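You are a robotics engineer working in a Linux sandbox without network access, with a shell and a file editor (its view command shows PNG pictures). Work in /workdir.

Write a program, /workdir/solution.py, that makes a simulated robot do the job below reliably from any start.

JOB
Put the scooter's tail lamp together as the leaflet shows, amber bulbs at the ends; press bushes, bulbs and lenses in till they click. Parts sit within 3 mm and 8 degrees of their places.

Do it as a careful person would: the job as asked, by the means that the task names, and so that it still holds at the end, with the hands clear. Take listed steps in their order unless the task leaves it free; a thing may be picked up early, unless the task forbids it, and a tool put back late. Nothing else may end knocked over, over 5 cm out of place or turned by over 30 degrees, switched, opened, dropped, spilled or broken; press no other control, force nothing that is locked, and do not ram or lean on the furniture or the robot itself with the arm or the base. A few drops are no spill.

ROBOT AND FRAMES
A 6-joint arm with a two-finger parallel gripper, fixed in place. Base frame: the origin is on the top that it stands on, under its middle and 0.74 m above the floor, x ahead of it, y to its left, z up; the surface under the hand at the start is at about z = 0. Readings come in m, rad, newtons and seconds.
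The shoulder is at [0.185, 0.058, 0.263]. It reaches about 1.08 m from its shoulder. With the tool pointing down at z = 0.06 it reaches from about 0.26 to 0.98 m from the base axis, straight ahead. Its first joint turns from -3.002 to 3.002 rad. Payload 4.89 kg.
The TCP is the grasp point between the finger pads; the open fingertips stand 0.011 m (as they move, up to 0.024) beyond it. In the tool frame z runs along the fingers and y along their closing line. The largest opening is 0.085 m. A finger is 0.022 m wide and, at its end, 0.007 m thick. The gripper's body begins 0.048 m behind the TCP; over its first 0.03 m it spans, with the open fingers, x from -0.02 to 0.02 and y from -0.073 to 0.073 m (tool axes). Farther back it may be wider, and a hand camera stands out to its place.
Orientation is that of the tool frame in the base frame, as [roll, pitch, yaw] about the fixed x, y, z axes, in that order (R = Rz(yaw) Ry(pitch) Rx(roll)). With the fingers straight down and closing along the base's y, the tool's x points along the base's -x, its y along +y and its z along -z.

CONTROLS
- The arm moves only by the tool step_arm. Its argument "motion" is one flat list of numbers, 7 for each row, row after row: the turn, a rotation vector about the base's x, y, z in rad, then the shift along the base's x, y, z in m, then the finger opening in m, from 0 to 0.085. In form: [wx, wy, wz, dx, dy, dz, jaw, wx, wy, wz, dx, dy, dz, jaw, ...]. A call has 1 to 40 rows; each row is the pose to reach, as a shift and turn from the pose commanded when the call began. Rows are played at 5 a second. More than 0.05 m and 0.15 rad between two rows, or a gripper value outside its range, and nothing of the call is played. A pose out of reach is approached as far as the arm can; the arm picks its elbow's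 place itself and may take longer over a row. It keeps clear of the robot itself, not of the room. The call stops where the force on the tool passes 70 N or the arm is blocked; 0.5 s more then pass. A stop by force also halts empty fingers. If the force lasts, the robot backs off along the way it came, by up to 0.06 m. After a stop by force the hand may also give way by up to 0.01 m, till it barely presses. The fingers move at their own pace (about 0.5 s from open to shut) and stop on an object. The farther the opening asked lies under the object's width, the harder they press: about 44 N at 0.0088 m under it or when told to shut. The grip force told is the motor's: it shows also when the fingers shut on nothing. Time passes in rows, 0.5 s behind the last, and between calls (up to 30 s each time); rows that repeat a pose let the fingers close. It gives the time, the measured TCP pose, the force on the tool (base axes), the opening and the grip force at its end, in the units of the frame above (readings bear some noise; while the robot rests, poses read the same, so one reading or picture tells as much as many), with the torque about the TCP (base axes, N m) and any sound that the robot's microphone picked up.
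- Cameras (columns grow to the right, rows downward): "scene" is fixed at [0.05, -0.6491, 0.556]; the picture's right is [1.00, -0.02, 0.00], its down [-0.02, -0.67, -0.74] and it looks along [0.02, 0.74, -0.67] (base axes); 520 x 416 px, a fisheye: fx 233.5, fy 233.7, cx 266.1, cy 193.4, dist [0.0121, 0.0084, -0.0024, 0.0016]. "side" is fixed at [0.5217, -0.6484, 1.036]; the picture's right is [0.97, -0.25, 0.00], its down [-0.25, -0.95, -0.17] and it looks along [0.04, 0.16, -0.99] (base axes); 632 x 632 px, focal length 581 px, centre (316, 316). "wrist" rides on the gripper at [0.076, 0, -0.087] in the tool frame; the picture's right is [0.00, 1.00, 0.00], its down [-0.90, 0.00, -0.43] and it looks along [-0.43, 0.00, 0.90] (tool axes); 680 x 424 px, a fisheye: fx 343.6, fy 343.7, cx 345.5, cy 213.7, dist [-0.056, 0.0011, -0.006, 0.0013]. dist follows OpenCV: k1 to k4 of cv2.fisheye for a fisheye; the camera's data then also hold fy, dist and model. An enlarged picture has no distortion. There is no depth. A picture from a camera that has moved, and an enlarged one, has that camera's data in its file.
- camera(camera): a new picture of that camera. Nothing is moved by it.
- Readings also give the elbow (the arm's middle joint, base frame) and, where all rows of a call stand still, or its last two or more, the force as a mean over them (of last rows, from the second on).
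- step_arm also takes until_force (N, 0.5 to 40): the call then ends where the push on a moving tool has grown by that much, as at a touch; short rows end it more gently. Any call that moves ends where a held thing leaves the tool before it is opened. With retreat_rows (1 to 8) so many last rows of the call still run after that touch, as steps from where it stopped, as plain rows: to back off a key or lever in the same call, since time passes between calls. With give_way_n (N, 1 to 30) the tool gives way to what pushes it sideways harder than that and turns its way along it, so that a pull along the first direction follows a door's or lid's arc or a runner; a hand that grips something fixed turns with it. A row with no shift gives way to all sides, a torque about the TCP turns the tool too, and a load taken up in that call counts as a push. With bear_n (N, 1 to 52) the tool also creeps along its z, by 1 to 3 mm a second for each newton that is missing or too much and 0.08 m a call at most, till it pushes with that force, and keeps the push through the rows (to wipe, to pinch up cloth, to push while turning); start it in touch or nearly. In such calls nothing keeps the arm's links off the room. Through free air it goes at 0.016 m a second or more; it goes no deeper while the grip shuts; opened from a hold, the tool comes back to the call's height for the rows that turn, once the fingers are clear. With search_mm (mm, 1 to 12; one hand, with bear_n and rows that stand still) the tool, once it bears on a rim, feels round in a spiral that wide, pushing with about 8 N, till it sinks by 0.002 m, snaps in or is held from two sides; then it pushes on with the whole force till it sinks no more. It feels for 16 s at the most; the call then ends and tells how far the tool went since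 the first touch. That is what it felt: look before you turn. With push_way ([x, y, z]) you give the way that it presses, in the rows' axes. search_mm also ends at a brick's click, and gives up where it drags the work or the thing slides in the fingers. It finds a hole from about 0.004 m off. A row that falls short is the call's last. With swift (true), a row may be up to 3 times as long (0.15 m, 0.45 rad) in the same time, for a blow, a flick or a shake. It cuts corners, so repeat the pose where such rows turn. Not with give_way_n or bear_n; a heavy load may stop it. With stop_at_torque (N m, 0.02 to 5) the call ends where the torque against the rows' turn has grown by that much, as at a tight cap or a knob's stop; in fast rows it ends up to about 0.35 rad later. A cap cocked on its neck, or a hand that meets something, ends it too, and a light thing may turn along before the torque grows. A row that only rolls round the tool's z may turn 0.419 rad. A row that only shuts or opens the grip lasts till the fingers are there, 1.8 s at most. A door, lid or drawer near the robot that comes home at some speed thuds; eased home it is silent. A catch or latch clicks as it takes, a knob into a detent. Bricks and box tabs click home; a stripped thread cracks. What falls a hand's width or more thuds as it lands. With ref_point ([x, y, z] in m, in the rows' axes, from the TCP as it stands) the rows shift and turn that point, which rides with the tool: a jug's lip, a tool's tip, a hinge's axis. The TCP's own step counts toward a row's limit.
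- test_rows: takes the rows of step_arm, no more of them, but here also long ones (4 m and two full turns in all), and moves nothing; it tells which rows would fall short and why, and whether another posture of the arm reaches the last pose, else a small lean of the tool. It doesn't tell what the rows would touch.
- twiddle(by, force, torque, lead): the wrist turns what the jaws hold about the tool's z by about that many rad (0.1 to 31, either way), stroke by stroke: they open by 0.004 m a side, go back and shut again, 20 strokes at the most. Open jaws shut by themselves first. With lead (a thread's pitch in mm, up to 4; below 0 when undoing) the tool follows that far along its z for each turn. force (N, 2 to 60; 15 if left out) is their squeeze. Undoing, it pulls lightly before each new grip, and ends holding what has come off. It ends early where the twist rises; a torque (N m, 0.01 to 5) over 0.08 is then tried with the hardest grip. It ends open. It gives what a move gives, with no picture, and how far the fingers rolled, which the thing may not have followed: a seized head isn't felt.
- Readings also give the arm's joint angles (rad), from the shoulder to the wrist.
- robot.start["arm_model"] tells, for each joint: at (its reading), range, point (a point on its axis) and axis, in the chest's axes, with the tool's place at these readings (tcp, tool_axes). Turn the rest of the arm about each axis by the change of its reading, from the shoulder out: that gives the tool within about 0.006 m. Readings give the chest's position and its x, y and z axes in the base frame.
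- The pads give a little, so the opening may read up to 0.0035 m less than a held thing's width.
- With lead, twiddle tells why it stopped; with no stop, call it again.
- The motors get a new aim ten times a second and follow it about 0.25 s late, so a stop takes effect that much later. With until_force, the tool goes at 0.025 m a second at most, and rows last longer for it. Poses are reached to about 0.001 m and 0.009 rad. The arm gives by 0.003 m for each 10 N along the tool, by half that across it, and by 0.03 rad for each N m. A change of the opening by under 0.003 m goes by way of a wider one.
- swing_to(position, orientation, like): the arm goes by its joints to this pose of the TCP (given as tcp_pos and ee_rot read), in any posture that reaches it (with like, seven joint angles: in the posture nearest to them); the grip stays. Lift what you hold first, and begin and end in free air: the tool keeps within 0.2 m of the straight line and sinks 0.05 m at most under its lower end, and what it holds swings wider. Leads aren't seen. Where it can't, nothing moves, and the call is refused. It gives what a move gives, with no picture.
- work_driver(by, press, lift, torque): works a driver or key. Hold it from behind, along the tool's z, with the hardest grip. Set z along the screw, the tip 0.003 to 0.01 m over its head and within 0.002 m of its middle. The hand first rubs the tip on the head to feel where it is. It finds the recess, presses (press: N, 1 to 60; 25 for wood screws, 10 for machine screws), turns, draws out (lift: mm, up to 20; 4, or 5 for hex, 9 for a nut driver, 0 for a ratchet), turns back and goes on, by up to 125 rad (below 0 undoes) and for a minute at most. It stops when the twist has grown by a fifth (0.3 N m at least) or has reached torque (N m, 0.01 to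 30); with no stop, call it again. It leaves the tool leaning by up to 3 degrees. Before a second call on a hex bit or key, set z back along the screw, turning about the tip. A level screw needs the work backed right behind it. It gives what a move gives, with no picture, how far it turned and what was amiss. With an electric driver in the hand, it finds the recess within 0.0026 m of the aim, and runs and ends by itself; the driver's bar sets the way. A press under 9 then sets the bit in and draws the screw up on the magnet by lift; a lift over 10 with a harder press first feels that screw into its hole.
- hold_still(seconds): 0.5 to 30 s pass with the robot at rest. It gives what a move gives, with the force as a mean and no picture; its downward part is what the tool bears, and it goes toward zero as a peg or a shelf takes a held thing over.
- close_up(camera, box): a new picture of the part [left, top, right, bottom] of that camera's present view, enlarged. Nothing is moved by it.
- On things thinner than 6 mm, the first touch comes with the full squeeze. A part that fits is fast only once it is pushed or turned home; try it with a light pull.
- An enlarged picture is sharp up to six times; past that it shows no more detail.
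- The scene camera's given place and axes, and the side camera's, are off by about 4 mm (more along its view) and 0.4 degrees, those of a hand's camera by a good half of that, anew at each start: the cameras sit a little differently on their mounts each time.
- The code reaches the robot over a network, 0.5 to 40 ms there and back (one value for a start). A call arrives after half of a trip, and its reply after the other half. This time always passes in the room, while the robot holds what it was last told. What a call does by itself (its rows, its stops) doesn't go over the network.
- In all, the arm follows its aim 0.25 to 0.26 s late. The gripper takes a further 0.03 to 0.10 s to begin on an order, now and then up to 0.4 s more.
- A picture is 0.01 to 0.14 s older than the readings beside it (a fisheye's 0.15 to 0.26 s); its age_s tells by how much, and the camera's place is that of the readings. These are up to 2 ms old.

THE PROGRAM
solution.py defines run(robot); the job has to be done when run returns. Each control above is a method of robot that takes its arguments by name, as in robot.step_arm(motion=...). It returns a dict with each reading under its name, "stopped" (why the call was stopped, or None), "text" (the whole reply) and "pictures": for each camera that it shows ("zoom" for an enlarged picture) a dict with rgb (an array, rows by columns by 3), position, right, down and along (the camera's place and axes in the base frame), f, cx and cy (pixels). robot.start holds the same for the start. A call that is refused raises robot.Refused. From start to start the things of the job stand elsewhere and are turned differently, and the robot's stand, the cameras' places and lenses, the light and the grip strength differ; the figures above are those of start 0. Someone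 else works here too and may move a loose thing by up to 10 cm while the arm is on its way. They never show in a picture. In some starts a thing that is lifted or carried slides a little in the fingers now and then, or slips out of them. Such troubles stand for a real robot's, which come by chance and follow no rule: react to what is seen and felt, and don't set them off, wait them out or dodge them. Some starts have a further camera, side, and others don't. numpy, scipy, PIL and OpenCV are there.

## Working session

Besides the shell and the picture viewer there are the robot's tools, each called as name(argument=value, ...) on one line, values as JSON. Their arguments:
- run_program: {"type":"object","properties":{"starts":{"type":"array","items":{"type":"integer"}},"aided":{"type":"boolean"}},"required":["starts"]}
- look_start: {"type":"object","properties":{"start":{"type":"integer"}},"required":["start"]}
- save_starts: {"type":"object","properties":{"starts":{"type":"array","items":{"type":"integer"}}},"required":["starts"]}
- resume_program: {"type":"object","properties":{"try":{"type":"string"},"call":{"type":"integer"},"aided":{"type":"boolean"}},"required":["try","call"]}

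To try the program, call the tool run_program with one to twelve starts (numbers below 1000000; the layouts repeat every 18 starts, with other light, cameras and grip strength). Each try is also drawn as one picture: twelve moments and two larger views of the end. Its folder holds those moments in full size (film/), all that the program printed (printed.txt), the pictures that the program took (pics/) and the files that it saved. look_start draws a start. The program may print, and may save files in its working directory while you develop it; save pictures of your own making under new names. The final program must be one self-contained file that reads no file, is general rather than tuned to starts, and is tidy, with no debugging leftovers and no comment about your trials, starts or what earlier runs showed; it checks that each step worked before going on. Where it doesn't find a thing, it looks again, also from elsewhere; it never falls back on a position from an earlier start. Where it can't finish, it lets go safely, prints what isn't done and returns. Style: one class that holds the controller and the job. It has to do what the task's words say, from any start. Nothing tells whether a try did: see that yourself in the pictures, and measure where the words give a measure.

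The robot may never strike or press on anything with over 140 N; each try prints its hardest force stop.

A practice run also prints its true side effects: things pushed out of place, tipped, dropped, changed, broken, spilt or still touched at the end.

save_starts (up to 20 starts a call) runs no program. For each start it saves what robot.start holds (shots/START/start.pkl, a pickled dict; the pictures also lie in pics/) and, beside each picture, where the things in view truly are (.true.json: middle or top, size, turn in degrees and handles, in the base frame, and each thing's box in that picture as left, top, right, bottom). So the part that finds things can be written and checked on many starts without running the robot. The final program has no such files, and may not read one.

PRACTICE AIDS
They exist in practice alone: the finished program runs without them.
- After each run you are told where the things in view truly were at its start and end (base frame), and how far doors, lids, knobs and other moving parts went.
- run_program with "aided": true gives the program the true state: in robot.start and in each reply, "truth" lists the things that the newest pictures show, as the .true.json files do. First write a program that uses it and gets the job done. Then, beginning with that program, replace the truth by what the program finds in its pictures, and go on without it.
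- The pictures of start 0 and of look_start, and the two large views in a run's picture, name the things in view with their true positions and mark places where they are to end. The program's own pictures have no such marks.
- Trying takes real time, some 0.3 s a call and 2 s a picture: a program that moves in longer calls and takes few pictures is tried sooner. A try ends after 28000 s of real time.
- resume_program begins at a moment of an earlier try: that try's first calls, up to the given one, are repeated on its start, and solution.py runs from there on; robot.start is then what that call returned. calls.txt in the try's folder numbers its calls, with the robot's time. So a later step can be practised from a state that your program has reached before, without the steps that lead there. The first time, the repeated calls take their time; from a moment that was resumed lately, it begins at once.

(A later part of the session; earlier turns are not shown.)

```bash
cd /workdir; sed -n 1,520p solution.py
```

```text
"""Puts a scooter's tail lamp together: bushes, reflectors, bulbs, seals and lenses, in the leaflet's order.

All looking is done with the wrist camera. Once the lamp is found, everything is reckoned in the lamp's
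frame: the origin is on the bench under its middle, x runs along it and y points to its lugs.
Lengths are in metres, angles in radians, forces in newtons.
"""
import itertools
from collections import namedtuple
from contextlib import suppress
from types import SimpleNamespace as Record

import cv2
import numpy as np
from scipy.optimize import least_squares
from scipy.spatial.transform import Rotation

# The housing, in the lamp's frame.
SOCKETS, SOCKET_TOP, SOCKET_BORE, SOCKET_WIDTH = (-0.081, -0.02, 0.02, 0.081), 0.034, 0.0092, 0.0147
LUGS, LUG_Y, LUG_TOP = (-0.062, 0.062), 0.047, 0.023
COLLAR_TOP = 0.04

# The fingers' largest opening.
WIDEST = 0.085


# ---------------------------------------------------------------- geometry

UP = np.array([0.0, 0.0, 1.0])
DOWNWARD = np.diag([-1.0, 1.0, -1.0])


def wrap(angle, period=2 * np.pi):
    return (angle + period / 2) % period - period / 2


def norm(vectors):
    return np.linalg.norm(vectors, axis=-1)


def unit(vectors):
    return vectors / (norm(vectors)[..., None] + 1e-12)


def apart(first, second):
    """The distance between points or poses as seen from above."""
    return norm(first[..., :2] - second[..., :2])


def changed(record, **fields):
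    return Record(**{**vars(record), **fields})


def about_z(angle):
    c, s = np.cos(angle), np.sin(angle)
    return np.array([[c, -s, 0.0], [s, c, 0.0], [0.0, 0.0, 1.0]])


def about_y(angle):
    c, s = np.cos(angle), np.sin(angle)
    return np.array([[c, 0.0, s], [0.0, 1.0, 0.0], [-s, 0.0, c]])


def turn(rotvec):
    return Rotation.from_rotvec(rotvec).as_matrix()


def turn_between(first, second):
    return Rotation.from_matrix(second @ first.T).as_rotvec()


def tool_axes(poses):
    """A pose is x, y, z, heading, lean and roll. The camera faces the heading; a lean tips the fingers that way too."""
    matrices = Rotation.from_euler("ZYX", np.reshape(poses, (-1, 6))[:, 3:] * [1, -1, 1]).as_matrix() @ DOWNWARD
    return matrices.reshape(*np.shape(poses)[:-1], 3, 3)


def pose_of(position, axes):
    x, y, z = (axes @ DOWNWARD).T
    return np.r_[position, np.arctan2(x[1], x[0]), np.arcsin(x[2].clip(-1, 1)), np.arctan2(y[2], z[2])]


def in_tool_frames(poses, points):
    """Where points that ride with the tool are at each of several poses."""
    return points @ tool_axes(poses).transpose(0, 2, 1) + poses[:, None, :3]


def shifted(poses, shift):
    return poses + np.r_[shift, 0, 0, 0]


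def raised(poses, height):
    return shifted(poses, UP * height)


def drawn_back(pose, height):
    """The pose taken up by a height, square to the fingers' closing line."""
    across = tool_axes(pose)[:, 1]
    way = UP - across[2] * across
    return shifted(pose, way * height / way[2])


def poses_over(places, height, headings, lean=0.0):
    """Poses at one height and lean over several places."""
    return np.column_stack(np.broadcast_arrays(places[:, 0], places[:, 1], height, headings, lean, 0.0))


def steps(start, end, length, angle=0.135):
    """Poses along a straight move, the start left out."""
    way = end - start
    count = int(np.ceil(max(norm(way[:3]) / length, norm(way[3:]) / angle, 1)))
    return start + way * np.arange(1, count + 1)[:, None] / count


def steps_through(bends, length, angle):
    return np.vstack([steps(start, end, length, angle) for start, end in zip(bends, bends[1:])])


def ranked(options, costs, usable):
    """The usable options, cheapest first."""
    return options[usable][np.argsort(costs[usable])]


def ring(radius, z, count=32):
    angles = np.arange(count) * 2 * np.pi / count
    return np.stack([radius * np.cos(angles), radius * np.sin(angles), np.full(count, z)], -1)


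def corners(length, width, z):
    return np.array([[x * length / 2, y * width / 2, z] for x, y in ((1, 1), (-1, 1), (-1, -1), (1, -1))])


def along_edges(points):
    """The points of a loop, with more put between them."""
    return np.concatenate([points + (np.roll(points, 1, 0) - points) * share for share in (0, 0.25, 0.5, 0.75)])


def fingertip(opening):
    """How far the fingertips stand beyond the TCP; they swing on parallel links."""
    return np.sqrt(0.0575 ** 2 - (opening / 2 - 0.0057) ** 2) - 0.033


def finger_points(opening):
    """Points on the outside of the finger at +y, in the tool frame."""
    sections = ((0.0, 0.011, 0.0075), (0.008, 0.011, 0.0075), (0.016, 0.011, 0.009), (0.026, 0.011, 0.012),
                (0.036, 0.0135, 0.016), (0.045, 0.0195, 0.031), (0.057, 0.0195, 0.033))
    return np.array([[x * half, opening / 2 + y * thick, fingertip(opening) - back]
                     for back, half, thick in sections for x in (-1, -0.33, 0.33, 1) for y in (0, 1)])


def hand_balls(opening):
    """The fingers and the rest of the hand as balls (x, y, z, radius) in the tool frame."""
    balls = [(x, side * y, z, 0) for x, y, z in finger_points(opening) for side in (-1, 1)]
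    balls += [(0, 0, z, 0.045) for z in np.arange(-0.095, -0.2, -0.025)] + [(0, 0, -0.242, 0.066)]
    balls += [(x, y, z, 0.012) for x in (-0.008, 0.008) for y in (-0.063, 0.063) for z in (-0.055, -0.072, -0.088)]
    balls += [(-0.054, y, z, 0.008) for y in (-0.017, 0, 0.017) for z in (-0.082, -0.1, -0.12)]
    balls += [(x, y, z, 0.009) for y in (-0.011, 0.011) for x, z in ((0.075, -0.084), (0.095, -0.094), (0.086, -0.115))]
    return np.array(balls)


# ---------------------------------------------------------------- the parts
# A part is a kind with a position (the middle of its foot) and axes. A kind's pieces are convex clouds of
# points as the camera sees them; with a `line` (a half width) it shows as a bright rim instead of a patch,
# and with a line of 0 as a mirror, whose edges may be brighter on either side.

def lathe(*profile):
    return np.concatenate([ring(radius, z, 24) for radius, z in profile])


def bush():
    head = lathe((0.009, 0.0086), (0.009, 0.0172), (0.0085, 0.0177))
    return Record(name="blue bush", family="bush", look="blue", size=(0.017, 0.017, 0.018), line=None,
                  pieces=[head, lathe((0.0049, 0), (0.0049, 0.0086))], seats=[(x, LUG_Y, 0.015) for x in LUGS])


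def reflector(name, length, places):
    underside = Record(look="pale", line=0, pieces=[corners(length - 0.012, 0.035, 0)])
    return Record(name=name, family="reflector", look="pale", size=(length, 0.047, 0.024), line=0.0008,
                  pieces=[corners(length - 0.0013, 0.0457, 0.024)], seats=[(x, 0, 0.02) for x in places],
                  underside=underside)


def bulb(name, look, radius, places):
    profile = ((0.6, 0.0125), (0.89, 0.018), (0.99, 0.0215), (1, 0.024), (0.96, 0.0275), (0.78, 0.031), (0.36, 0.0335))
    glass = lathe(*[(radius * share, z) for share, z in profile])
    return Record(name=name, family="bulb", look=look, size=(0.017, 0.017, 0.033), line=None,
                  pieces=[glass, lathe((0.0045, 0), (0.0045, 0.012))], seats=[(x, 0, 0.0235) for x in places])


def seal(name, length, places):
    return Record(name=name, family="seal", look="pale", size=(length, 0.059, 0.003), line=0.0015,
                  pieces=[corners(length - 0.0028, 0.0562, 0.0033)], seats=[(x, 0, 0.034) for x in places])


def lens(name, look, length, places):
    sections = [corners(length - inset - a, 0.058 - inset - b, z) for a, b in ((0, 0.003), (0.003, 0))
                for inset, z in ((0.0006, 0), (0.0006, 0.0242), (0.0028, 0.027))]
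    return Record(name=name, family="lens", look=look, size=(length, 0.058, 0.027), line=None,
                  pieces=[np.concatenate(sections)], seats=[(x, 0, 0.037) for x in places])


# The kinds, in the order in which they go in.
ENDS = (SOCKETS[0], SOCKETS[-1])
KINDS = [bush(),
         reflector("square reflector", 0.047, ENDS), reflector("long reflector", 0.083, [0]),
         bulb("amber bulb", "amber", 0.0085, ENDS), bulb("clear bulb", "pale", 0.0087, SOCKETS[1:3]),
         seal("square seal", 0.059, ENDS), seal("long seal", 0.095, [0]),
         lens("amber lens", "amber", 0.058, ENDS), lens("red lens", "red", 0.094, [0])]


# For each family: the height on the part that the pads take, how far the tips reach past that, how far the fingers
# are told to close under its width, the heights of its foot while it is looked at over its seat, on first touching
# that and when it is let go, the push, and whether it clicks.
Handling = namedtuple("Handling", "height depth squeeze hover rim release push clicks")
HANDLING = {
    "bush": Handling(0.013, 0.0033, 0.008, 0.035, LUG_TOP, 0.015, 10, True),
    "reflector": Handling(0.022, 0.01, 0.008, 0.056, SOCKET_TOP, 0.0255, 8, False),
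    "bulb": Handling(0.023, 0.005, 0.005, 0.056, SOCKET_TOP, 0.0235, 8, True),
    "seal": Handling(0.0015, 0.0045, 0.004, 0.07, COLLAR_TOP, 0.034, 6, False),
    "lens": Handling(0.016, 0.006, 0.008, 0.07, COLLAR_TOP, 0.037, 12, True),
}

# How far from upright a round part lies once it has fallen over.
LYING = {"bush": (np.pi / 2, 1.08), "bulb": (1.39, 1.55)}
# The tilts at which a part may be let go where the hand cannot turn it upright at once: on its side, tipped far
# enough to fall there, or still overturned.
HALFWAY = {"bush": (np.pi / 2, 1.87), "bulb": (1.39, 1.69), "reflector": (1.4, 1.7, np.pi)}
# The leans of the hand that are tried where it cannot grip from straight above.
LEANS = [0] + [sign * lean for lean in (0.2, 0.35, 0.5, 0.62, 0.7, 0.785, 0.9) for sign in (1, -1)]


def is_round(kind):
    return kind.family in ("bush", "bulb")


def is_square(kind):
    return kind.size[0] == kind.size[1]


def is_upright(part):
    return part.axes[2, 2] > 0.97


def hides_rim(part):
    """Whether a part is a reflector that has turned over, so that its underside shows instead."""
    return part.kind.family == "reflector" and part.axes[2, 2] < -0.4


def face_of(part):
    return part.kind.underside if hides_rim(part) else part.kind


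def placed(part, points):
    return points @ part.axes.T + part.position


def middle_of(part):
    return placed(part, UP * part.kind.size[2] / 2)


def moved(part, change):
    """The part shifted by change[:3] and turned about its middle by change[3:]."""
    spin, middle = turn(change[3:]), middle_of(part)
    return changed(part, position=middle + change[:3] + spin @ (part.position - middle), axes=spin @ part.axes)


def body_of(part):
    """Points that enclose a part."""
    length, width, height = part.kind.size
    if is_round(part.kind):
        return placed(part, np.concatenate(part.kind.pieces).clip(None, height))
    below = [(0.012, 0), (0, 0.017)] if part.kind.family == "reflector" else [(0, 0)]
    sections = [corners(length - inset, width - inset, z) for inset, z in below + [(0, height)]]
    return placed(part, np.concatenate(sections))


def bottom_of(part):
    return body_of(part)[:, 2].min()


def top_of(part):
    return body_of(part)[:, 2].max()


def is_on_bench(part):
    return bottom_of(part) < 0.003


def is_on_rest(part):
    return part.kind.family == "seal" and is_upright(part) and 0.004 < part.position[2] < 0.016


def is_over_lamp(point):
    return abs(point[0]) < 0.113 and abs(point[1]) < 0.031


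def is_home(part, ideal):
    askew = turn_between(ideal.axes, part.axes)
    askew[2] = 0 if is_round(part.kind) else wrap(askew[2], np.pi / 2 if is_square(part.kind) else np.pi)
    most_off, most_askew = (0.0028, 0.08) if part.kind.family == "seal" else (0.0021, 0.045)
    return norm(middle_of(part) - middle_of(ideal)) < most_off and norm(askew) < most_askew


def seen_from(pose, part):
    """A part's place in the tool frame."""
    axes = tool_axes(pose)
    return Record(kind=part.kind, position=(part.position - pose[:3]) @ axes, axes=axes.T @ part.axes)


def carried_at(pose, held):
    """Where a part that is given in the tool frame is with the tool at a pose."""
    axes = tool_axes(pose)
    return Record(kind=held.kind, position=pose[:3] + axes @ held.position, axes=axes @ held.axes)


def squared_up(held):
    """The same part in the tool frame, with its y along the fingers' closing line as far as its symmetry allows."""
    z, lines = held.axes[:, 2], held.axes.T[0 if is_square(held.kind) else 1:2]
    ways = [np.array([0, 1, 0]) - z[1] * z] if is_round(held.kind) else [*lines, *-lines]
    y = unit(max(ways, key=lambda way: way[1]))
    return Record(kind=held.kind, position=held.position, axes=np.stack([np.cross(y, z), y, z], -1))


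def holds_on(part, span, plain):
    """The ways to set the pads across a span of a part (its whole width, or one side of its rim), as
    (x, y, z, heading, roll, skew, cost). The skew is the part of the roll that does not follow the part's own slope;
    plain ways have no roll."""
    kind = part.kind
    middle = placed(part, UP * (HANDLING[kind.family].height + 0.002 * min(part.axes[2, 2], 0)))
    if is_round(kind) and abs(part.axes[2, 2]) >= 0.97:
        return [(*middle, heading, 0, 0, 0) for heading in np.arange(24) * np.pi / 12]
    if is_round(kind):
        headings = np.arctan2(part.axes[1, 2], part.axes[0, 2]) + np.array([0, np.pi])
        return [(*middle, way + off, 0, 0, 8 * abs(off)) for way in headings for off in (0, 0.3, -0.3, 0.6, -0.6)]
    holds, skews = [], [0] if plain else [0, 0.1, -0.1]
    for axis in (0, 1) if span < kind.size[1] or (is_square(kind) and not is_on_rest(part)) else (1,):
        line, aside = part.axes[:, axis], (kind.size[axis] - span) / 2
        holds += [(*middle + side * line, np.arctan2(-x, y), 0 if plain else np.arcsin(z) + skew, skew, 20 * abs(skew))
                  for x, y, z in (line, -line) for side in {aside, -aside} for skew in skews]
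    return holds


def pinched(part):
    """Where a part that is given in the tool frame ends up once the pads have centred it and squared its sides."""
    height, z = HANDLING[part.kind.family].height, part.axes[:, 2]
    contact = placed(part, UP * height) * [1, 0, 1]
    z = z if part.kind.family == "bulb" else unit(z * [1, 0, 1])
    y = unit([0, 1, 0] - z[1] * z)
    return Record(kind=part.kind, position=contact - z * height, axes=np.stack([np.cross(y, z), y, z], -1))


def pose_holding(held, position, heading, tilt=0.0):
    """The tool's pose that has a held part's foot at a position, tilted toward the heading."""
    axes = about_z(heading) @ about_y(tilt) @ held.axes.T
    return pose_of(position - axes @ held.position, axes)


def resting_pose(held, span):
    """The cost of setting a held part down, as upright as the hand allows, and the tool's pose for doing so at
    the origin."""
    balls = hand_balls(span)
    options = []
    for tilt in [0] + [sign * angle for angle in HALFWAY.get(held.kind.family, ()) for sign in (1, -1)]:
        pose = pose_holding(held, np.zeros(3), 0.0, tilt)
        pose[2] -= bottom_of(carried_at(pose, held))
        drop = max(0.0008 - (in_tool_frames(pose[None], balls[:, :3])[0, :, 2] - balls[:, 3]).min(), 0)
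        harmless = 0.012 if held.kind.family == "seal" else 0.006 if tilt else 0.0005
        if drop <= harmless and tool_axes(pose)[2, 2] < -0.53:
            options.append((3 * abs(tilt) + 500 * drop + abs(pose[4]), raised(pose, drop)))
    return min(options, key=lambda option: option[0], default=(np.inf, None))


# ---------------------------------------------------------------- pictures
# A view is a picture with its camera: position, axes (rows right, down, along), f and centre.

def project(view, points):
    local = (points - view.position) @ view.axes.T
    if view.dist is None:
        scale = 1 / np.maximum(local[..., 2], 1e-3)
    else:
        radius = np.hypot(local[..., 0], local[..., 1]) + 1e-12
        angle = np.arctan2(radius, local[..., 2])
        bent = np.minimum(angle, 1.3) ** 2
        scale = angle * np.polyval([*view.dist[::-1], 1.0], bent) / radius
    return local[..., :2] * scale[..., None] * view.f + view.centre


def remounted(view, error):
    """The view with its camera shifted and turned, both along the camera's own axes."""
    return changed(view, position=view.position + error[:3] @ view.axes, axes=turn(error[3:6]).T @ view.axes)


def sample(image, pixels, outside=None):
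    """Bilinear values of an image at an array of pixel positions."""
    grid = (pixels - 0.5).astype(np.float32).reshape(-1, pixels.shape[-2], 2)
    border = cv2.BORDER_REPLICATE if outside is None else cv2.BORDER_CONSTANT
    values = cv2.remap(image, grid, None, cv2.INTER_LINEAR, borderMode=border, borderValue=outside or 0)
    return values.reshape(*pixels.shape[:-1], *image.shape[2:])


def plane(low, high, cell, z):
    """Middles of the cells of a level grid, as rows (y) by columns (x) by 3."""
    x, y = np.meshgrid(*(np.arange(a + cell / 2, b, cell) for a, b in zip(low, high)))
    return np.stack([x, y, np.full_like(x, z)], -1)


def blur(image, sigma):
    return cv2.GaussianBlur(image, (0, 0), sigma)


def disc(radius):
    return cv2.getStructuringElement(cv2.MORPH_ELLIPSE, (2 * int(radius) + 1,) * 2)


def peaks(score, spacing, least):
    """Rows and columns of the local maxima above `least`, best first."""
    rows, columns = np.nonzero((score >= cv2.dilate(score, np.ones((spacing, spacing), np.uint8))) & (score > least))
    order = np.argsort(-score[rows, columns])
    return rows[order], columns[order]


def find_edges(image, pixels, normals, reach, ridge=None):
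    """Near each pixel, the spot along its normal where the image falls most steeply (or, given a ridge's half width
    in pixels, where a bright line lies; given 0, where it falls or rises). Gives the spots and their contrasts."""
    flank, half = 10, round(4 * (ridge or 0))
    if ridge:
        side = np.full(flank, -0.5 / flank)
        kernel = np.r_[side, np.full(2 * half + 1, 1 / (2 * half + 1)), side]
    else:
        kernel = np.r_[np.ones(flank), 0, -np.ones(flank)] / flank
    count = int(4 * reach) + 1 + half + flank
    offsets = np.arange(-count, count + 1) / 4
    contrast = cv2.filter2D(sample(image, pixels[:, None] + offsets[:, None] * normals[:, None]), -1, kernel[None])
    contrast = abs(contrast) if ridge == 0 else contrast
    is_peak = contrast >= cv2.dilate(contrast, np.ones((1, 3), np.uint8))
    rated = np.where(is_peak & (abs(offsets) <= reach), contrast * np.exp(-0.5 * (offsets / reach) ** 2), 0)
    best, rows = rated.argmax(1), np.arange(len(pixels))
    found = rated[rows, best] > 0
    return pixels + (offsets[best] * found)[:, None] * normals, contrast[rows, best] * found


# ---------------------------------------------------------------- finding the lamp

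def brassiness(view):
    return (view.rgb[..., 0] + view.rgb[..., 1]) / 2 - view.rgb[..., 2]


def socket_rings(view, low, high, cell):
    """Places in the plane of the sockets' rims where a brass ring stands out from black, with their scores."""
    grid = plane(low, high, cell, SOCKET_TOP)
    pixels = project(view, grid)
    brass = sample(brassiness(view) / (view.rgb.mean(-1) + 60), pixels, outside=0.0)
    size = int(0.014 / cell)
    radius = np.hypot(*np.mgrid[-size:size + 1, -size:size + 1]) * cell
    rim = (abs(radius - 0.006) < 0.0013).astype(np.float32)
    around = (abs(radius - 0.0115) < 0.002).astype(np.float32)
    bore = (radius < 0.003).astype(np.float32)
    score = cv2.filter2D(brass, -1, rim / rim.sum() - 0.75 * around / around.sum() - 0.25 * bore / bore.sum())
    rows, columns = peaks(score, int(0.02 / cell) | 1, 0.08)
    return grid[rows, columns][:80], score[rows, columns][:80]


def lamp_candidates(view, low, high, cell):
    """Rows of four rings spaced like the sockets in a black housing, as (score, middle, yaw), best first."""
    rings, scores = socket_rings(view, low, high, cell)
    light = view.rgb.mean(-1)
    floor = np.array([[x, y, SOCKET_TOP] for x in (-0.097, -0.065, -0.035, 0, 0.035, 0.065, 0.097)
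                      for y in (-0.016, 0.016)])
    found = []
    for i, j in itertools.combinations(range(len(rings)), 2):
        span = rings[j] - rings[i]
        if abs(norm(span) - 2 * SOCKETS[-1]) > 14 * cell:
            continue
        middle, yaw = (rings[i] + rings[j]) / 2, np.arctan2(span[1], span[0])
        misses = np.array([norm(rings - middle - x * unit(span)) for x in SOCKETS])
        darkness = np.median(sample(light, project(view, floor @ about_z(yaw).T + middle * [1, 1, 0])))
        if misses.min(1).max() < 9 * cell and darkness < 0.75 * np.median(light[light > 15]):
            found.append((scores[misses.argmin(1)].min(), middle * [1, 1, 0], yaw))
    return sorted(found, key=lambda candidate: -candidate[0])


def facing_lugs(view, middle, yaw):
    """Of the two ways along the lamp, the one that has the black lugs on its left."""
    spots = np.concatenate([ring(0.008, LUG_TOP, 12) + [x, LUG_Y, 0] for x in LUGS])

    def brightness(angle):
        return sample(view.rgb[..., 0].copy(), project(view, spots @ about_z(angle).T + middle)).mean()

    return min((yaw, wrap(yaw + np.pi)), key=brightness)


def calibrate(views, middle, yaw):
    """Fits the lamp's place and the camera's mounting error to the sockets' rims in several views.
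    Gives the middle, the yaw, the error and the remaining misfit in pixels."""
    centres = np.array([[x, 0, SOCKET_TOP] for x in SOCKETS])
    spread = np.array([0.003] * 3 + [0.005] * 3 + [1, 1, 0.002, 1])
    state = np.r_[np.zeros(6), middle, yaw]
    prior = state.copy()

    def pixels(view, x, points):
        return project(remounted(view, x), points @ about_z(x[9]).T + x[6:9])

    def solve(misfits):
        return least_squares(lambda x: np.r_[misfits(x), 0.3 * (x - prior) / spread], state,
                             x_scale=0.001, loss="soft_l1", f_scale=0.5).x

    seen = []
    for view in views:
        rings, _ = socket_rings(view, middle[:2] - 0.11, middle[:2] + 0.11, 0.0005)
        for centre in centres:
            misses = norm(rings - about_z(yaw) @ centre - middle)
            if len(rings) and misses.min() < 0.012:
                seen.append((view, centre, project(view, rings[misses.argmin()])))
    if len(seen) < 10:
        return middle, yaw, np.zeros(6), np.inf
    state = solve(lambda x: np.concatenate([pixels(view, x, centre) - pixel for view, centre, pixel in seen]))

    rims = [(centre + ring(radius, 0), way * ring(1, 0)) for centre in centres
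            for radius, way in ((SOCKET_BORE / 2, -1), (SOCKET_WIDTH / 2, 1))]
    points, outward = (np.concatenate(column) for column in zip(*rims))
    images = [np.log(blur(view.rgb[..., :2].mean(-1), 0.7) + 30) for view in views]
```

```bash
cd /workdir; sed -n 520,1000p solution.py
```

```text
    images = [np.log(blur(view.rgb[..., :2].mean(-1), 0.7) + 30) for view in views]
    for reach in (3.0, 2.0, 2.0):
        edges = []
        for view, image in zip(views, images):
            at = pixels(view, state, points)
            along = unit(pixels(view, state, points + 1e-4 * np.cross(outward, UP)) - at)
            normals = along[:, ::-1] * [1, -1]
            normals *= np.sign(((pixels(view, state, points + 1e-4 * outward) - at) * normals).sum(1))[:, None]
            spots, contrast = find_edges(image, at, normals, reach)
            edges.append((view, spots, normals * np.clip(contrast / 0.25, 0, 1)[:, None]))

        def misfits(x):
            return np.concatenate([((pixels(view, x, points) - spots) * normals).sum(1)
                                   for view, spots, normals in edges])

        state = solve(misfits)
    return state[6:9], state[9], state[:6], np.median(abs(misfits(state)))


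# ---------------------------------------------------------------- finding parts

# For each look: the contrast of a fair edge, the least by which a part stands out, and its least tone.
LOOKS = {"blue": (0.15, 0.2, 0.4), "amber": (0.12, 0.15, 0.9), "red": (0.15, 0.2, 0.55), "pale": (0.06, 0.04, -0.15)}
# How far a part may be from a guess: three shifts and three turns.
ON_BENCH, ON_SEAT = (0.01, 0.01, 1e-5, 1e-4, 1e-4, 0.3), (0.002, 0.002, 0.002, 0.05, 0.05, 0.05)
# The tilts that are tried for a part that has fallen.
LEANING, OVERTURNED = (0.3, 0.6, 0.85, 1.1, 1.3), (3.1, 2.85, 2.6)


def bench_tint(view, middle):
    """The commonest colour around the lamp."""
    colours = sample(blur(view.rgb, 1), project(view, plane(middle[:2] - 0.25, middle[:2] + 0.25, 0.004, 0)), 0.0)
    colours = colours[colours.mean(-1) > 45] + 8
    warmth = np.log(colours[:, 0] / colours[:, 2])
    counts, bounds = np.histogram(warmth, np.arange(-1, 1, 0.02))
    return np.median(colours[abs(warmth - bounds[np.convolve(counts, [1, 2, 1], "same").argmax()] - 0.01) < 0.03], 0)


def with_tones(view, tint):
    """The view with an image for each look (the bench is near zero in them) and a mask of what the hand leaves open."""
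    balanced = (blur(view.rgb, 0.7) + 8) / tint
    grey = balanced.mean(-1)
    red, green, blue = cv2.split(balanced / grey[..., None])
    warm, light = red - blue, np.log(grey)
    like_bench = (abs(warm) < 0.05) & (light > -0.8)
    light -= np.median(light[like_bench]) if like_bench.any() else 0
    tones = {"warm": warm, "light": light, "pale": np.maximum(light - 0.5 * abs(warm), -0.5), "blue": -warm,
             "amber": np.minimum(2.1 * (red - green), 2.6 * (green - blue)), "red": red - 2 * green + blue}
    sight = np.zeros(warm.shape, np.uint8)
    sight[4:-4, 4:-4] = 1
    finger = finger_points(view.opening)
    knuckle = np.concatenate([finger[-24:], corners(0.04, 0.024, -0.055) + [0, 0.063, 0]])
    for piece in (finger[:32], finger[:32] * [1, -1, 1], knuckle, knuckle * [1, -1, 1], corners(0.06, 0.15, -0.05)):
        pixels = project(view, piece @ view.tool.T + view.tcp)
        cv2.fillConvexPoly(sight, cv2.convexHull(np.int32(pixels)), 0)
    return changed(view, tones=tones, sight=cv2.erode(sight, disc(4)).astype(np.float32))


def outline(view, part, count=64):
    """Points of a part's model that show as edges in a view, and their outward normals in the picture."""
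    pieces = face_of(part).pieces
    pixels = [project(view, placed(part, piece)).astype(np.float32) for piece in pieces]
    hulls = [cv2.convexHull(cloud, returnPoints=False)[:, 0] for cloud in pixels]
    points, normals = [], []
    for piece, cloud, hull in list(zip(pieces, pixels, hulls))[:1 if part.kind.family == "bulb" else None]:
        loop = np.append(hull, hull[0])
        sides = np.diff(cloud[loop], axis=0)
        lengths = np.r_[0, np.cumsum(norm(sides))]
        stops = (np.arange(count) + 0.5) / count * lengths[-1]
        along = np.stack([np.interp(stops, lengths, column) for column in piece[loop].T], -1)
        bare = np.ones(count, bool)
        for other, other_hull in zip(pixels, hulls):
            if other is not cloud:
                bare &= [cv2.pointPolygonTest(other[other_hull], tuple(pixel), True) < -1
                         for pixel in project(view, placed(part, along))]
        points.append(along[bare])
        normals.append(unit(sides[np.searchsorted(lengths, stops) - 1][bare]) @ [[0, -1], [1, 0]])
        count //= 2
    return np.concatenate(points), np.concatenate(normals)


def match_edges(view, part, reach):
    """The part's outline in sight, each point with its normal, the nearest edge and how distinct that is (0 to 1)."""
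    points, normals = outline(view, part)
    pixels = project(view, placed(part, points))
    shown = sample(view.sight, pixels[None], 0.0)[0] > 0.5
    scale = view.f[0] / max((middle_of(part) - view.position) @ view.axes[2], 0.03)
    shown &= shown.sum() >= 8
    spots, contrast = pixels[shown], np.zeros(0)
    if shown.any():
        line = face_of(part).line
        ridge = line and line * scale
        spots, contrast = find_edges(view.tones[part.kind.look], spots, normals[shown], max(reach * scale, 1.5), ridge)
    return Record(view=view, points=points[shown], normals=normals[shown], spots=spots, scale=scale,
                  weights=np.clip(contrast / LOOKS[part.kind.look][0] - 0.5, 0, 1), share=shown.mean())


def edge_gaps(match, part):
    """How far each edge lies from the model, in millimetres."""
    misses = project(match.view, placed(part, match.points)) - match.spots
    return (misses * match.normals).sum(1) / match.scale * 1000


def fit_part(guess, views, spread, frame=np.eye(3), reaches=(0.004, 0.003, 0.0015, 0.001)):
    """Moves a part's model onto the edges in the views. `spread` tells how far it may be off: three shifts and three
    turns, along the axes of `frame`. Of several views, each may be a little off on its own as well.
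    The result has a score: the share of its outline that is borne out."""
    count = 6 + 2 * len(views) * (len(views) > 1)
    bases = np.zeros((len(views), 6, count))
    bases[..., :6] = np.kron(np.eye(2), frame) * spread
    for i, view in enumerate(views if count > 6 else []):
        bases[i, :3, 6 + 2 * i:8 + 2 * i] = 0.0005 * view.axes[:2].T

    def matched(x, reach):
        return [match_edges(view, moved(guess, basis @ x), reach) for view, basis in zip(views, bases)]

    def gaps(x):
        return [edge_gaps(match, moved(guess, basis @ x)) for match, basis in zip(matches, bases)]

    change = np.zeros(count)
    for reach in reaches:
        matches = matched(change, reach)
        weights, now = np.concatenate([match.weights for match in matches]), np.concatenate(gaps(change))
        slopes = np.stack([(np.concatenate(gaps(change + 0.01 * step)) - now) / 0.01 for step in np.eye(count)], -1)
        step = np.zeros(count)
        for _ in range(5):
            trust = weights / (1 + ((now + slopes @ step) / (250 * reach)) ** 2)
            step = -np.linalg.solve(slopes.T * trust @ slopes + np.eye(count), slopes.T * trust @ now + change)
        change = change + step
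    matches = matched(change, 0.001)
    part = moved(guess, bases[0, :, :6] @ change[:6])
    part.scores = [(match.weights * np.exp(-(gap / (0.5 + 700 / match.scale)) ** 2)).sum() / max(len(gap), 1)
                   for match, gap in zip(matches, gaps(change))]
    part.score = min(part.scores) - 0.02 * (change[6:] ** 2).sum()
    part.share = min(match.share for match in matches)
    return part


def from_above(view, tone, grid):
    """A tone of the view at the cells of a level grid, with zero where they are out of sight."""
    pixels = project(view, grid)
    return sample(view.tones[tone], pixels, 0.0) * (sample(view.sight, pixels, 0.0) > 0.5)


def round_spots(image, least):
    """Cells of a millimetre image with a patch about as wide as a bush or a bulb, as (row, column, yaw)."""
    image = blur(image, 1.5)
    score = blur(cv2.erode(image, disc(4)) - cv2.morphologyEx(image, cv2.MORPH_OPEN, np.ones((25, 25), np.uint8)), 2)
    return [(row, column, 0.0) for row, column in zip(*peaks(score, 15, least))][:8]


def oblong_spots(image, kind, least):
    """Cells of a millimetre image where an oblong part's patch or rim shows, as (row, column, yaw)."""
    length, width = (int(1000 * size) for size in kind.size[:2])
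    if kind.line:
        length, width = (round(2000 * half) for half in kind.pieces[0][0, :2])
    best, yaws = np.full(image.shape, -1, np.float32), np.zeros(image.shape, np.float32)
    side = int(np.hypot(*image.shape))
    for degrees in range(0, 90 if length == width else 180, 5):
        warp = cv2.getRotationMatrix2D((image.shape[1] / 2, image.shape[0] / 2), degrees, 1)
        warp[:, 2] += (side - np.array(image.shape[::-1])) / 2
        turned = cv2.warpAffine(image, warp, (side, side))
        if kind.line:
            sides = []
            for axis, span, gap in ((0, length, width), (1, width, length)):
                lines = cv2.blur(turned, (span - 14, 2) if axis == 0 else (2, span - 14))
                lines -= (np.roll(lines, 3, axis) + np.roll(lines, -3, axis)) / 2
                sides += [np.roll(lines, gap // 2, axis), np.roll(lines, -gap // 2, axis)]
            score = np.minimum.reduce(sides)
        else:
            score = 2 * cv2.blur(turned, (length, width)) - 1.6 * cv2.blur(turned, (length + 24, width + 24))
        score = cv2.warpAffine(score, warp, image.shape[::-1], flags=cv2.WARP_INVERSE_MAP | cv2.INTER_LINEAR)
        yaws[score > best] = np.radians(degrees)
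        best = np.maximum(best, score)
    return [(row, column, yaws[row, column]) for row, column in zip(*peaks(best, 31, least))][:4]


def postures(kind, yaw):
    """The ways a part may rest on the bench or in its holder, as (axes, height of its bottom), upright first."""
    ways = [(about_z(yaw), 0.009 if kind.family == "seal" else 0.0)]
    ways += {"bush": [(about_y(np.pi), 0.0)], "bulb": [(np.eye(3), 0.007)], "seal": [(about_z(yaw), 0.0)],
             "lens": [(about_z(yaw + more), 0.0) for more in (0.3, -0.3, 0.6, -0.6)]}.get(kind.family, [])
    return ways + [(about_z(angle) @ about_y(tilt), 0.0)
                   for tilt in LYING.get(kind.family, ()) for angle in np.arange(8) * np.pi / 4]


def guess_at(kind, view, point, axes, height):
    """A part whose bulk lies on the ray from the camera through a point, its lowest point at a given height."""
    bulk = axes @ kind.pieces[0].mean(0)
    level = height + bulk[2] - bottom_of(Record(kind=kind, position=np.zeros(3), axes=axes))
    on_ray = view.position + (point - view.position) * (level - view.position[2]) / (point[2] - view.position[2])
    return Record(kind=kind, position=on_ray - bulk, axes=axes)


def has_colour(view, part):
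    """Whether the inside of a patch-like part has its kind's colour."""
    piece = part.kind.pieces[0]
    pixels = project(view, placed(part, (piece + piece.mean(0)) / 2))[None]
    tones = {name: np.percentile(sample(tone, pixels), 70) for name, tone in view.tones.items()}
    if part.kind.look == "pale":
        return bool(part.kind.line) or (abs(tones["warm"]) < 0.3 and tones["pale"] > LOOKS["pale"][2])
    return tones[part.kind.look] > LOOKS[part.kind.look][2]


def spot_parts(view, kind, around, radius, lift=0.0):
    """For each spot within about `radius` of a place where a view may show a part of a kind, the postures that
    fit there, best first. The parts are taken to rest `lift` over the bench."""
    height = kind.pieces[0][:, 2].mean() + lift + (0.006 if kind.family == "seal" else 0)
    grid = plane(around[:2] - radius - kind.size[0] * 0.7, around[:2] + radius + kind.size[0] * 0.7, 0.001, height)
    image, (_, least, tone) = from_above(view, kind.look, grid), LOOKS[kind.look]
    if kind.look != "pale":
        image = np.clip(image - tone + 0.3, 0, 0.7)
    found = []
    for row, column, yaw in round_spots(image, least) if is_round(kind) else oblong_spots(image, kind, least):
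        fits = []
        for axes, level in postures(kind, yaw):
            fits.append(fit_part(guess_at(kind, view, grid[row, column], axes, level + lift), [view], ON_BENCH))
            if (fits[0].score < 0.25 and is_round(kind)) or not has_colour(view, fits[0]):
                break
        fits = [part for part in fits if part.score > 0.45 and part.share > 0.6 and has_colour(view, part)]
        found += [sorted(fits, key=merit, reverse=True)] if fits else []
    return found


def merit(part):
    return part.score + 0.05 * is_upright(part)


def edge_maps(image, kind, count):
    """For each of `count` outward directions, how distinctly (0 to 1) a millimetre image shows a part's edge nearby."""
    rows, columns = np.mgrid[-8:9, -8:9]
    maps = []
    for x, y, _ in ring(1, 0, count):
        across, along = columns * x + rows * y, rows * x - columns * y
        bands = [np.exp(-((across - offset) / 0.8) ** 2) * (abs(along) < 6) for offset in (-2.7, -1.2, 0, 1.2, 2.7)]
        bands = [band / band.sum() for band in bands]
        kernel = bands[2] - (bands[0] + bands[4]) / 2 if kind.line else bands[1] - bands[3]
        contrast = cv2.filter2D(image, -1, kernel)
        contrast = cv2.dilate(abs(contrast) if kind.line == 0 else contrast, disc(1))
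        maps.append(np.tanh(np.maximum(contrast, 0) / LOOKS[kind.look][0] / 1.5))
    return np.array(maps)


def spot_leaning(view, kind, around, radius, lift, tilts, seated):
    """Guesses at an oblong part near a place that has one of some tilts, its bottom `lift` over the bench."""
    middle, margin = np.r_[around[:2], lift + 0.02], round(kind.size[0] * 1000)
    grid = plane(middle[:2] - radius - margin / 1000, middle[:2] + radius + margin / 1000, 0.001, middle[2])
    offset = 1000 * (view.position - middle)
    overhead = Record(position=view.position, axes=np.diag([1, 1, -1]), f=offset[2], centre=offset[:2], dist=None)
    unexplained = np.ones(grid.shape[:2], np.uint8)
    for part in seated:
        cells = np.int32(project(overhead, placed(part, part.kind.pieces[0])) + len(grid) / 2)
        cv2.polylines(unexplained, [cv2.convexHull(cells)], True, int(part.kind.look != kind.look), 5)
    face = face_of(Record(kind=kind, axes=about_y(tilts[0])))
    maps = edge_maps(from_above(view, kind.look, grid), face, 24) * unexplained
    size, found = len(grid) - 2 * margin, []
    spins = np.arange(4 if is_square(kind) else 8) * np.pi / 8
    for azimuth, tilt, spin in itertools.product(np.arange(36) * np.pi / 18, tilts, spins):
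        guess = guess_at(kind, view, middle, about_z(azimuth) @ about_y(tilt) @ about_z(spin), lift)
        points, normals = outline(overhead, guess, 24)
        cells = np.round(project(overhead, placed(guess, points))).astype(int).clip(-margin, margin) + margin
        ways = np.round(np.arctan2(normals[:, 1], normals[:, 0]) / (2 * np.pi) * len(maps)).astype(int)
        score = sum(maps[way, row:row + size, column:column + size] for way, (column, row) in zip(ways, cells)) / 24
        found.append((score.max(), grid[margin:, margin:][divmod(score.argmax(), size)], guess.axes))
    guesses = []
    for score, point, axes in sorted(found, key=lambda match: -match[0])[:150]:
        swing = turn(np.cross(unit(middle - view.position), unit(point - view.position)))
        guess = guess_at(kind, view, point, swing @ axes, lift)
        if score > 0.5 and not any(apart(guess.position, other.position) < 0.006
                                   and guess.axes[:, 2] @ other.axes[:, 2] > 0.96 for other in guesses):
            guesses.append(guess)
    return guesses[:10]


def is_among(part, others):
    return any(other.kind is part.kind and apart(middle_of(part), middle_of(other)) < 0.012 for other in others)


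def best_fit(guesses, views, tilt, seated):
    """Of the guesses that two views bear out once they are fitted, the best one, or None."""
    fits = []
    for guess in guesses:
        part = fit_part(guess, views, (0.005, 0.005, 0.005, tilt, tilt, 0.2))
        least = (0.75 if max(part.scores) > 0.87 else 0.8) if part.kind.line else 0.7 if is_round(part.kind) else 0.6
        if part.score > least and bottom_of(part) > -0.003 and not is_among(part, seated):
            fits.append((merit(part) - 20 * abs(middle_of(part)[2] - middle_of(guess)[2]), part))
    return max(fits, key=lambda fit: fit[0], default=(0, None))[1]


def locate_resting(kind, views, around, radius, seated):
    """The pose of a part near a place that rests much as it would on the bare bench, or None."""
    for lift in (0.0, 0.012, 0.024, 0.036, 0.05):
        guesses = [part for view in views for fits in spot_parts(view, kind, around, radius, lift) for part in fits[:5]]
        part = best_fit(guesses, views, 0.02, seated) or best_fit(guesses, views, 0.3, seated)
        if part and bottom_of(part) < (0.0025 if is_upright(part) else 0.005):
            return fit_part(moved(part, np.r_[0, 0, -bottom_of(part), 0, 0, 0]), views, ON_BENCH)
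        if part:
            return part
    return None


def locate(kind, views, around, radius, seated):
    """The pose of a loose part near a place that two views agree on, or None."""
    found = [locate_resting(kind, views, around, radius, seated)]
    ranges = [] if is_round(kind) else [LEANING, OVERTURNED] if kind.family == "reflector" else [LEANING]
    for lift, tilts in itertools.product((0.0, 0.018, 0.036), ranges):
        if not any(part and part.score > 0.87 for part in found):
            guesses = sum((spot_leaning(view, kind, around, radius, lift, tilts, seated) for view in views), [])
            found.append(best_fit(guesses, views, 0.3, seated))
    return max(filter(None, found), key=merit, default=None)


def along_rest(view, part):
    """A seal with its x along the wooden rest under it, so that its sides at +y and -y overhang."""
    def wood_under_sides(way):
        strips = np.array([[x, y, 0] for x in (-0.012, 0, 0.012) for y in (-0.0235, 0.0235)])
        return sample(view.tones["warm"], project(view, placed(way, strips))[None]).mean()

    ways = [part, changed(part, axes=part.axes @ about_z(np.pi / 2))]
    return min(ways, key=wood_under_sides) if is_square(part.kind) else part
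# ---------------------------------------------------------------- the bench and what stands on it
# The bench is charted as heights on a level grid around the lamp.

CELL, EXTENT = 0.002, 0.66
GRID = plane((-EXTENT, -EXTENT), (EXTENT, EXTENT), CELL, 0.0).astype(np.float32)
LEVELS = np.array([0.004, 0.007, 0.013, 0.018, 0.024, 0.028, 0.034, 0.041, 0.045, 0.057, 0.065, 0.08, 0.1, 0.125, 0.15,
                   0.18, 0.215, 0.25, 9.0])
REST_TOP, WOOD_TOP, UNKNOWN_TOP, LEAFLET_TOP, LEAFLET_RISE = 0.013, 0.018, 0.057, 0.25, 1.5


def cells_of(points):
    return (points[..., :2] + EXTENT) / CELL


def shaped(mask, operation, radius):
    return cv2.morphologyEx(mask.astype(np.uint8), operation, disc(radius / CELL)) > 0


def big_patches(mask, area):
    _, labels, stats, _ = cv2.connectedComponentsWithStats(mask.astype(np.uint8), connectivity=4)
    return mask & (stats[:, cv2.CC_STAT_AREA] * CELL ** 2 > area)[labels]


def block_of(points):
    """The heights of a convex thing whose top is level."""
    heights = np.zeros(GRID.shape[:2], np.float32)
    hull = cv2.convexHull(np.int32(np.round((cells_of(points) - 0.5) * 16)))
    return cv2.fillConvexPoly(heights, hull, float(points[:, 2].max()), shift=4)


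def with_parts(heights, parts):
    return np.maximum.reduce([heights] + [block_of(body_of(part)) for part in parts])


HOUSING = np.maximum.reduce([block_of(corners(0.244, 0.102, 0.006) + [0, 0.011, 0]),
                             block_of(corners(0.23, 0.066, SOCKET_TOP)), block_of(corners(0.214, 0.052, COLLAR_TOP))]
                            + [block_of(ring(0.014, LUG_TOP) + [x, LUG_Y, 0]) for x in LUGS])


def bench_signs(view):
    """What a view shows at each cell: anything at all, plainly the bench, nearly the bench, paper or wall, wood."""
    pixels = project(view, GRID)
    shown = (sample(view.sight, pixels, 0.0) > 0.5) & ((GRID - view.position) @ view.axes[2] > 0.05)
    warm, light, amber, red = (sample(view.tones[name], pixels, 0.0) for name in ("warm", "light", "amber", "red"))
    bench = (abs(blur(warm, 1)) < 0.055) & (light > -0.8) & (light < 0.45)
    nearly = (abs(warm) < 0.3) & (light > -1.0) & (light < 0.45)
    paper = (warm > 0.04) & (warm < 0.25) & (light > 0.1)
    wood = (warm > 0.35) & (amber < 0.9) & (red < 0.4)
    return shown & np.array([shown, bench, nearly, paper, wood])


def chart(signs, parts):
    """Heights of what stands on the bench apart from the parts. Leaflets lean back from their foot,
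    and beyond the bench's edges there may be walls."""
    shown, bench, nearly, paper, wood = signs
    known = with_parts(HOUSING, parts) > 0
    top = big_patches(shaped(bench > 0, cv2.MORPH_OPEN, 0.006), 0.01)
    inside = block_of(np.concatenate([GRID[top][::7], corners(0.25, 0.13, 0)]) + UP) > 0
    wood = shaped((nearly == 0) & (wood > 0.4 * shown), cv2.MORPH_CLOSE, 0.007)
    wood = shaped(wood & ~shaped(HOUSING > 0, cv2.MORPH_DILATE, 0.008), cv2.MORPH_OPEN, 0.004)
    near = shaped(known | wood, cv2.MORPH_DILATE, 0.014)
    other = shaped((nearly == 0) & ~near, cv2.MORPH_OPEN, 0.004)
    leaflets = big_patches((paper > 0) & ~top & inside & ~shaped(known | wood, cv2.MORPH_DILATE, 0.006), 0.004)
    rows = np.arange(len(GRID))[:, None]
    leaflets = shaped(leaflets, cv2.MORPH_CLOSE, 0.02)
    leaflets = np.maximum.accumulate(rows * leaflets) > np.maximum.accumulate(rows * top)
    depth = np.cumsum(leaflets, 0)
    depth -= np.maximum.accumulate(np.where(leaflets, 0, depth), 0)
    ramp = np.minimum(depth * CELL * LEAFLET_RISE + 0.004 * leaflets, LEAFLET_TOP)
    feet = GRID[..., 1][depth == 1]
    behind = GRID[..., 1] - (np.median(feet) if len(feet) else EXTENT)
    walls = ~inside | (behind > LEAFLET_TOP / LEAFLET_RISE)
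    heights = np.maximum.reduce([HOUSING, wood * WOOD_TOP, (other & ~leaflets | walls) * UNKNOWN_TOP, ramp])
    return Record(heights=heights.astype(np.float32), walls=walls, wood=wood, bench=inside & ~leaflets,
                  unseen=shown == 0, in_front=behind < 0.06)


def distance_layers(heights, walls):
    """For each level, how far every cell is from the nearest thing that rises over the level below; the last
    level is that of the walls."""
    masks = [heights > below + 1e-4 for below in np.r_[0, LEVELS[:-2]]] + [walls]
    return [cv2.distanceTransform((~mask).astype(np.uint8), cv2.DIST_L2, 5) * CELL - CELL / 2 for mask in masks]


def clearance(layers, points):
    """The gaps between points and the bench with all on it; below zero inside things."""
    cells = cells_of(points)
    z = gaps = points[..., 2]
    for level, layer in zip(LEVELS, layers):
        aside, above = sample(layer, cells), z - level
        gaps = np.minimum(gaps, np.where(aside > 0, np.hypot(aside, np.maximum(above, 0)), np.maximum(above, -0.02)))
    return gaps


# ---------------------------------------------------------------- the controller and the job

class Setback(Exception):
    """A step went wrong in a way that calls for a new look and another attempt."""


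class Lost(Setback):
    """Something was not found although it was looked for everywhere."""


class Hemmed(Setback):
    """No clear way leads from where the hand is."""


class LampAssembler:
    """Drives the arm, keeps track of the bench and the parts, and does the job."""

    # The camera's distance for measuring a part and for searching.
    NEAR, FAR = 0.19, 0.31

    def __init__(self, robot):
        self.robot = robot
        self.origin, self.frame, self.mount_error = np.zeros(3), np.eye(3), np.zeros(6)
        self.jaw, self.held, self.span, self.clicks = WIDEST, None, None, 0
        self.loose, self.seated, self.failed_grasps = [], [], []
        self.last_seen, self.dropped_at = None, None
        self.tint, self.signs, self.bench, self.layers = None, None, None, None
        self.read(robot.start)

        model = robot.start["arm_model"]
        points, axes = np.array(model["point"]), np.array(model["axis"])
        links = [norm(np.cross(points[j] - points[i], axes[i])) for i, j in ((1, 3), (3, 4))]
        self.arm = Record(shoulder=robot.start["chest position"] + points[0], stretch=sum(links),
                          offset=(points[6] - points[0]) @ axes[1], wrist=abs((points[6] - points[5]) @ axes[5]),
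                          hand=abs((model["tcp"] - points[5]) @ axes[6]))
        view = self.view_of(robot.start, "wrist")
        self.camera = Record(position=(view.position - view.tcp) @ view.tool, axes=view.axes @ view.tool, f=view.f,
                             centre=view.centre, dist=view.dist, size=np.array(view.rgb.shape[1::-1]))

    # ------------------------------------------------------------ the arm

    def read(self, reply):
        self.reply = reply
        axes = self.frame.T @ Rotation.from_euler("xyz", reply["ee_rot"]).as_matrix()
        self.pose = pose_of((reply["tcp_pos"] - self.origin) @ self.frame, axes)

    def shoulder(self):
        return (self.arm.shoulder - self.origin) @ self.frame

    def posture(self, poses, spare=1.0):
        """For tool poses: whether the arm reaches them with some to spare, its first and last joint, and its wrist."""
        arm, axes, shoulder = self.arm, tool_axes(poses), self.shoulder()
        centre = poses[..., :3] - arm.hand * axes[..., 2] - shoulder
        radius = np.hypot(centre[..., 0], centre[..., 1])
        first = np.arctan2(centre[..., 1], centre[..., 0]) - np.arcsin(np.minimum(arm.offset / radius, 1))
        across = np.stack([-np.sin(first), np.cos(first), np.zeros_like(first)], -1)
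        link = unit(np.cross(axes[..., 2], across))
        wrist = centre - arm.wrist * link - arm.offset * across
        last = np.arctan2((np.cross(axes[..., 0], link) * axes[..., 2]).sum(-1), -(link * axes[..., 0]).sum(-1))
        span = norm(wrist)
        reached = (radius > 0.24 + 0.01 * spare) & (abs(last) < 3 - 0.1 * spare)
        reached &= (span > 0.154 + 0.004 * spare) & (span < arm.stretch - 0.003 - 0.003 * spare)
        return Record(reached=reached, first=first, last=last, wrist=wrist + shoulder)

    def room(self, poses, opening, held=None, spare=1.0):
        """The least gap that the hand, the wrist and a held part have at each pose; -1 where it is out of reach."""
        balls = hand_balls(opening)
```

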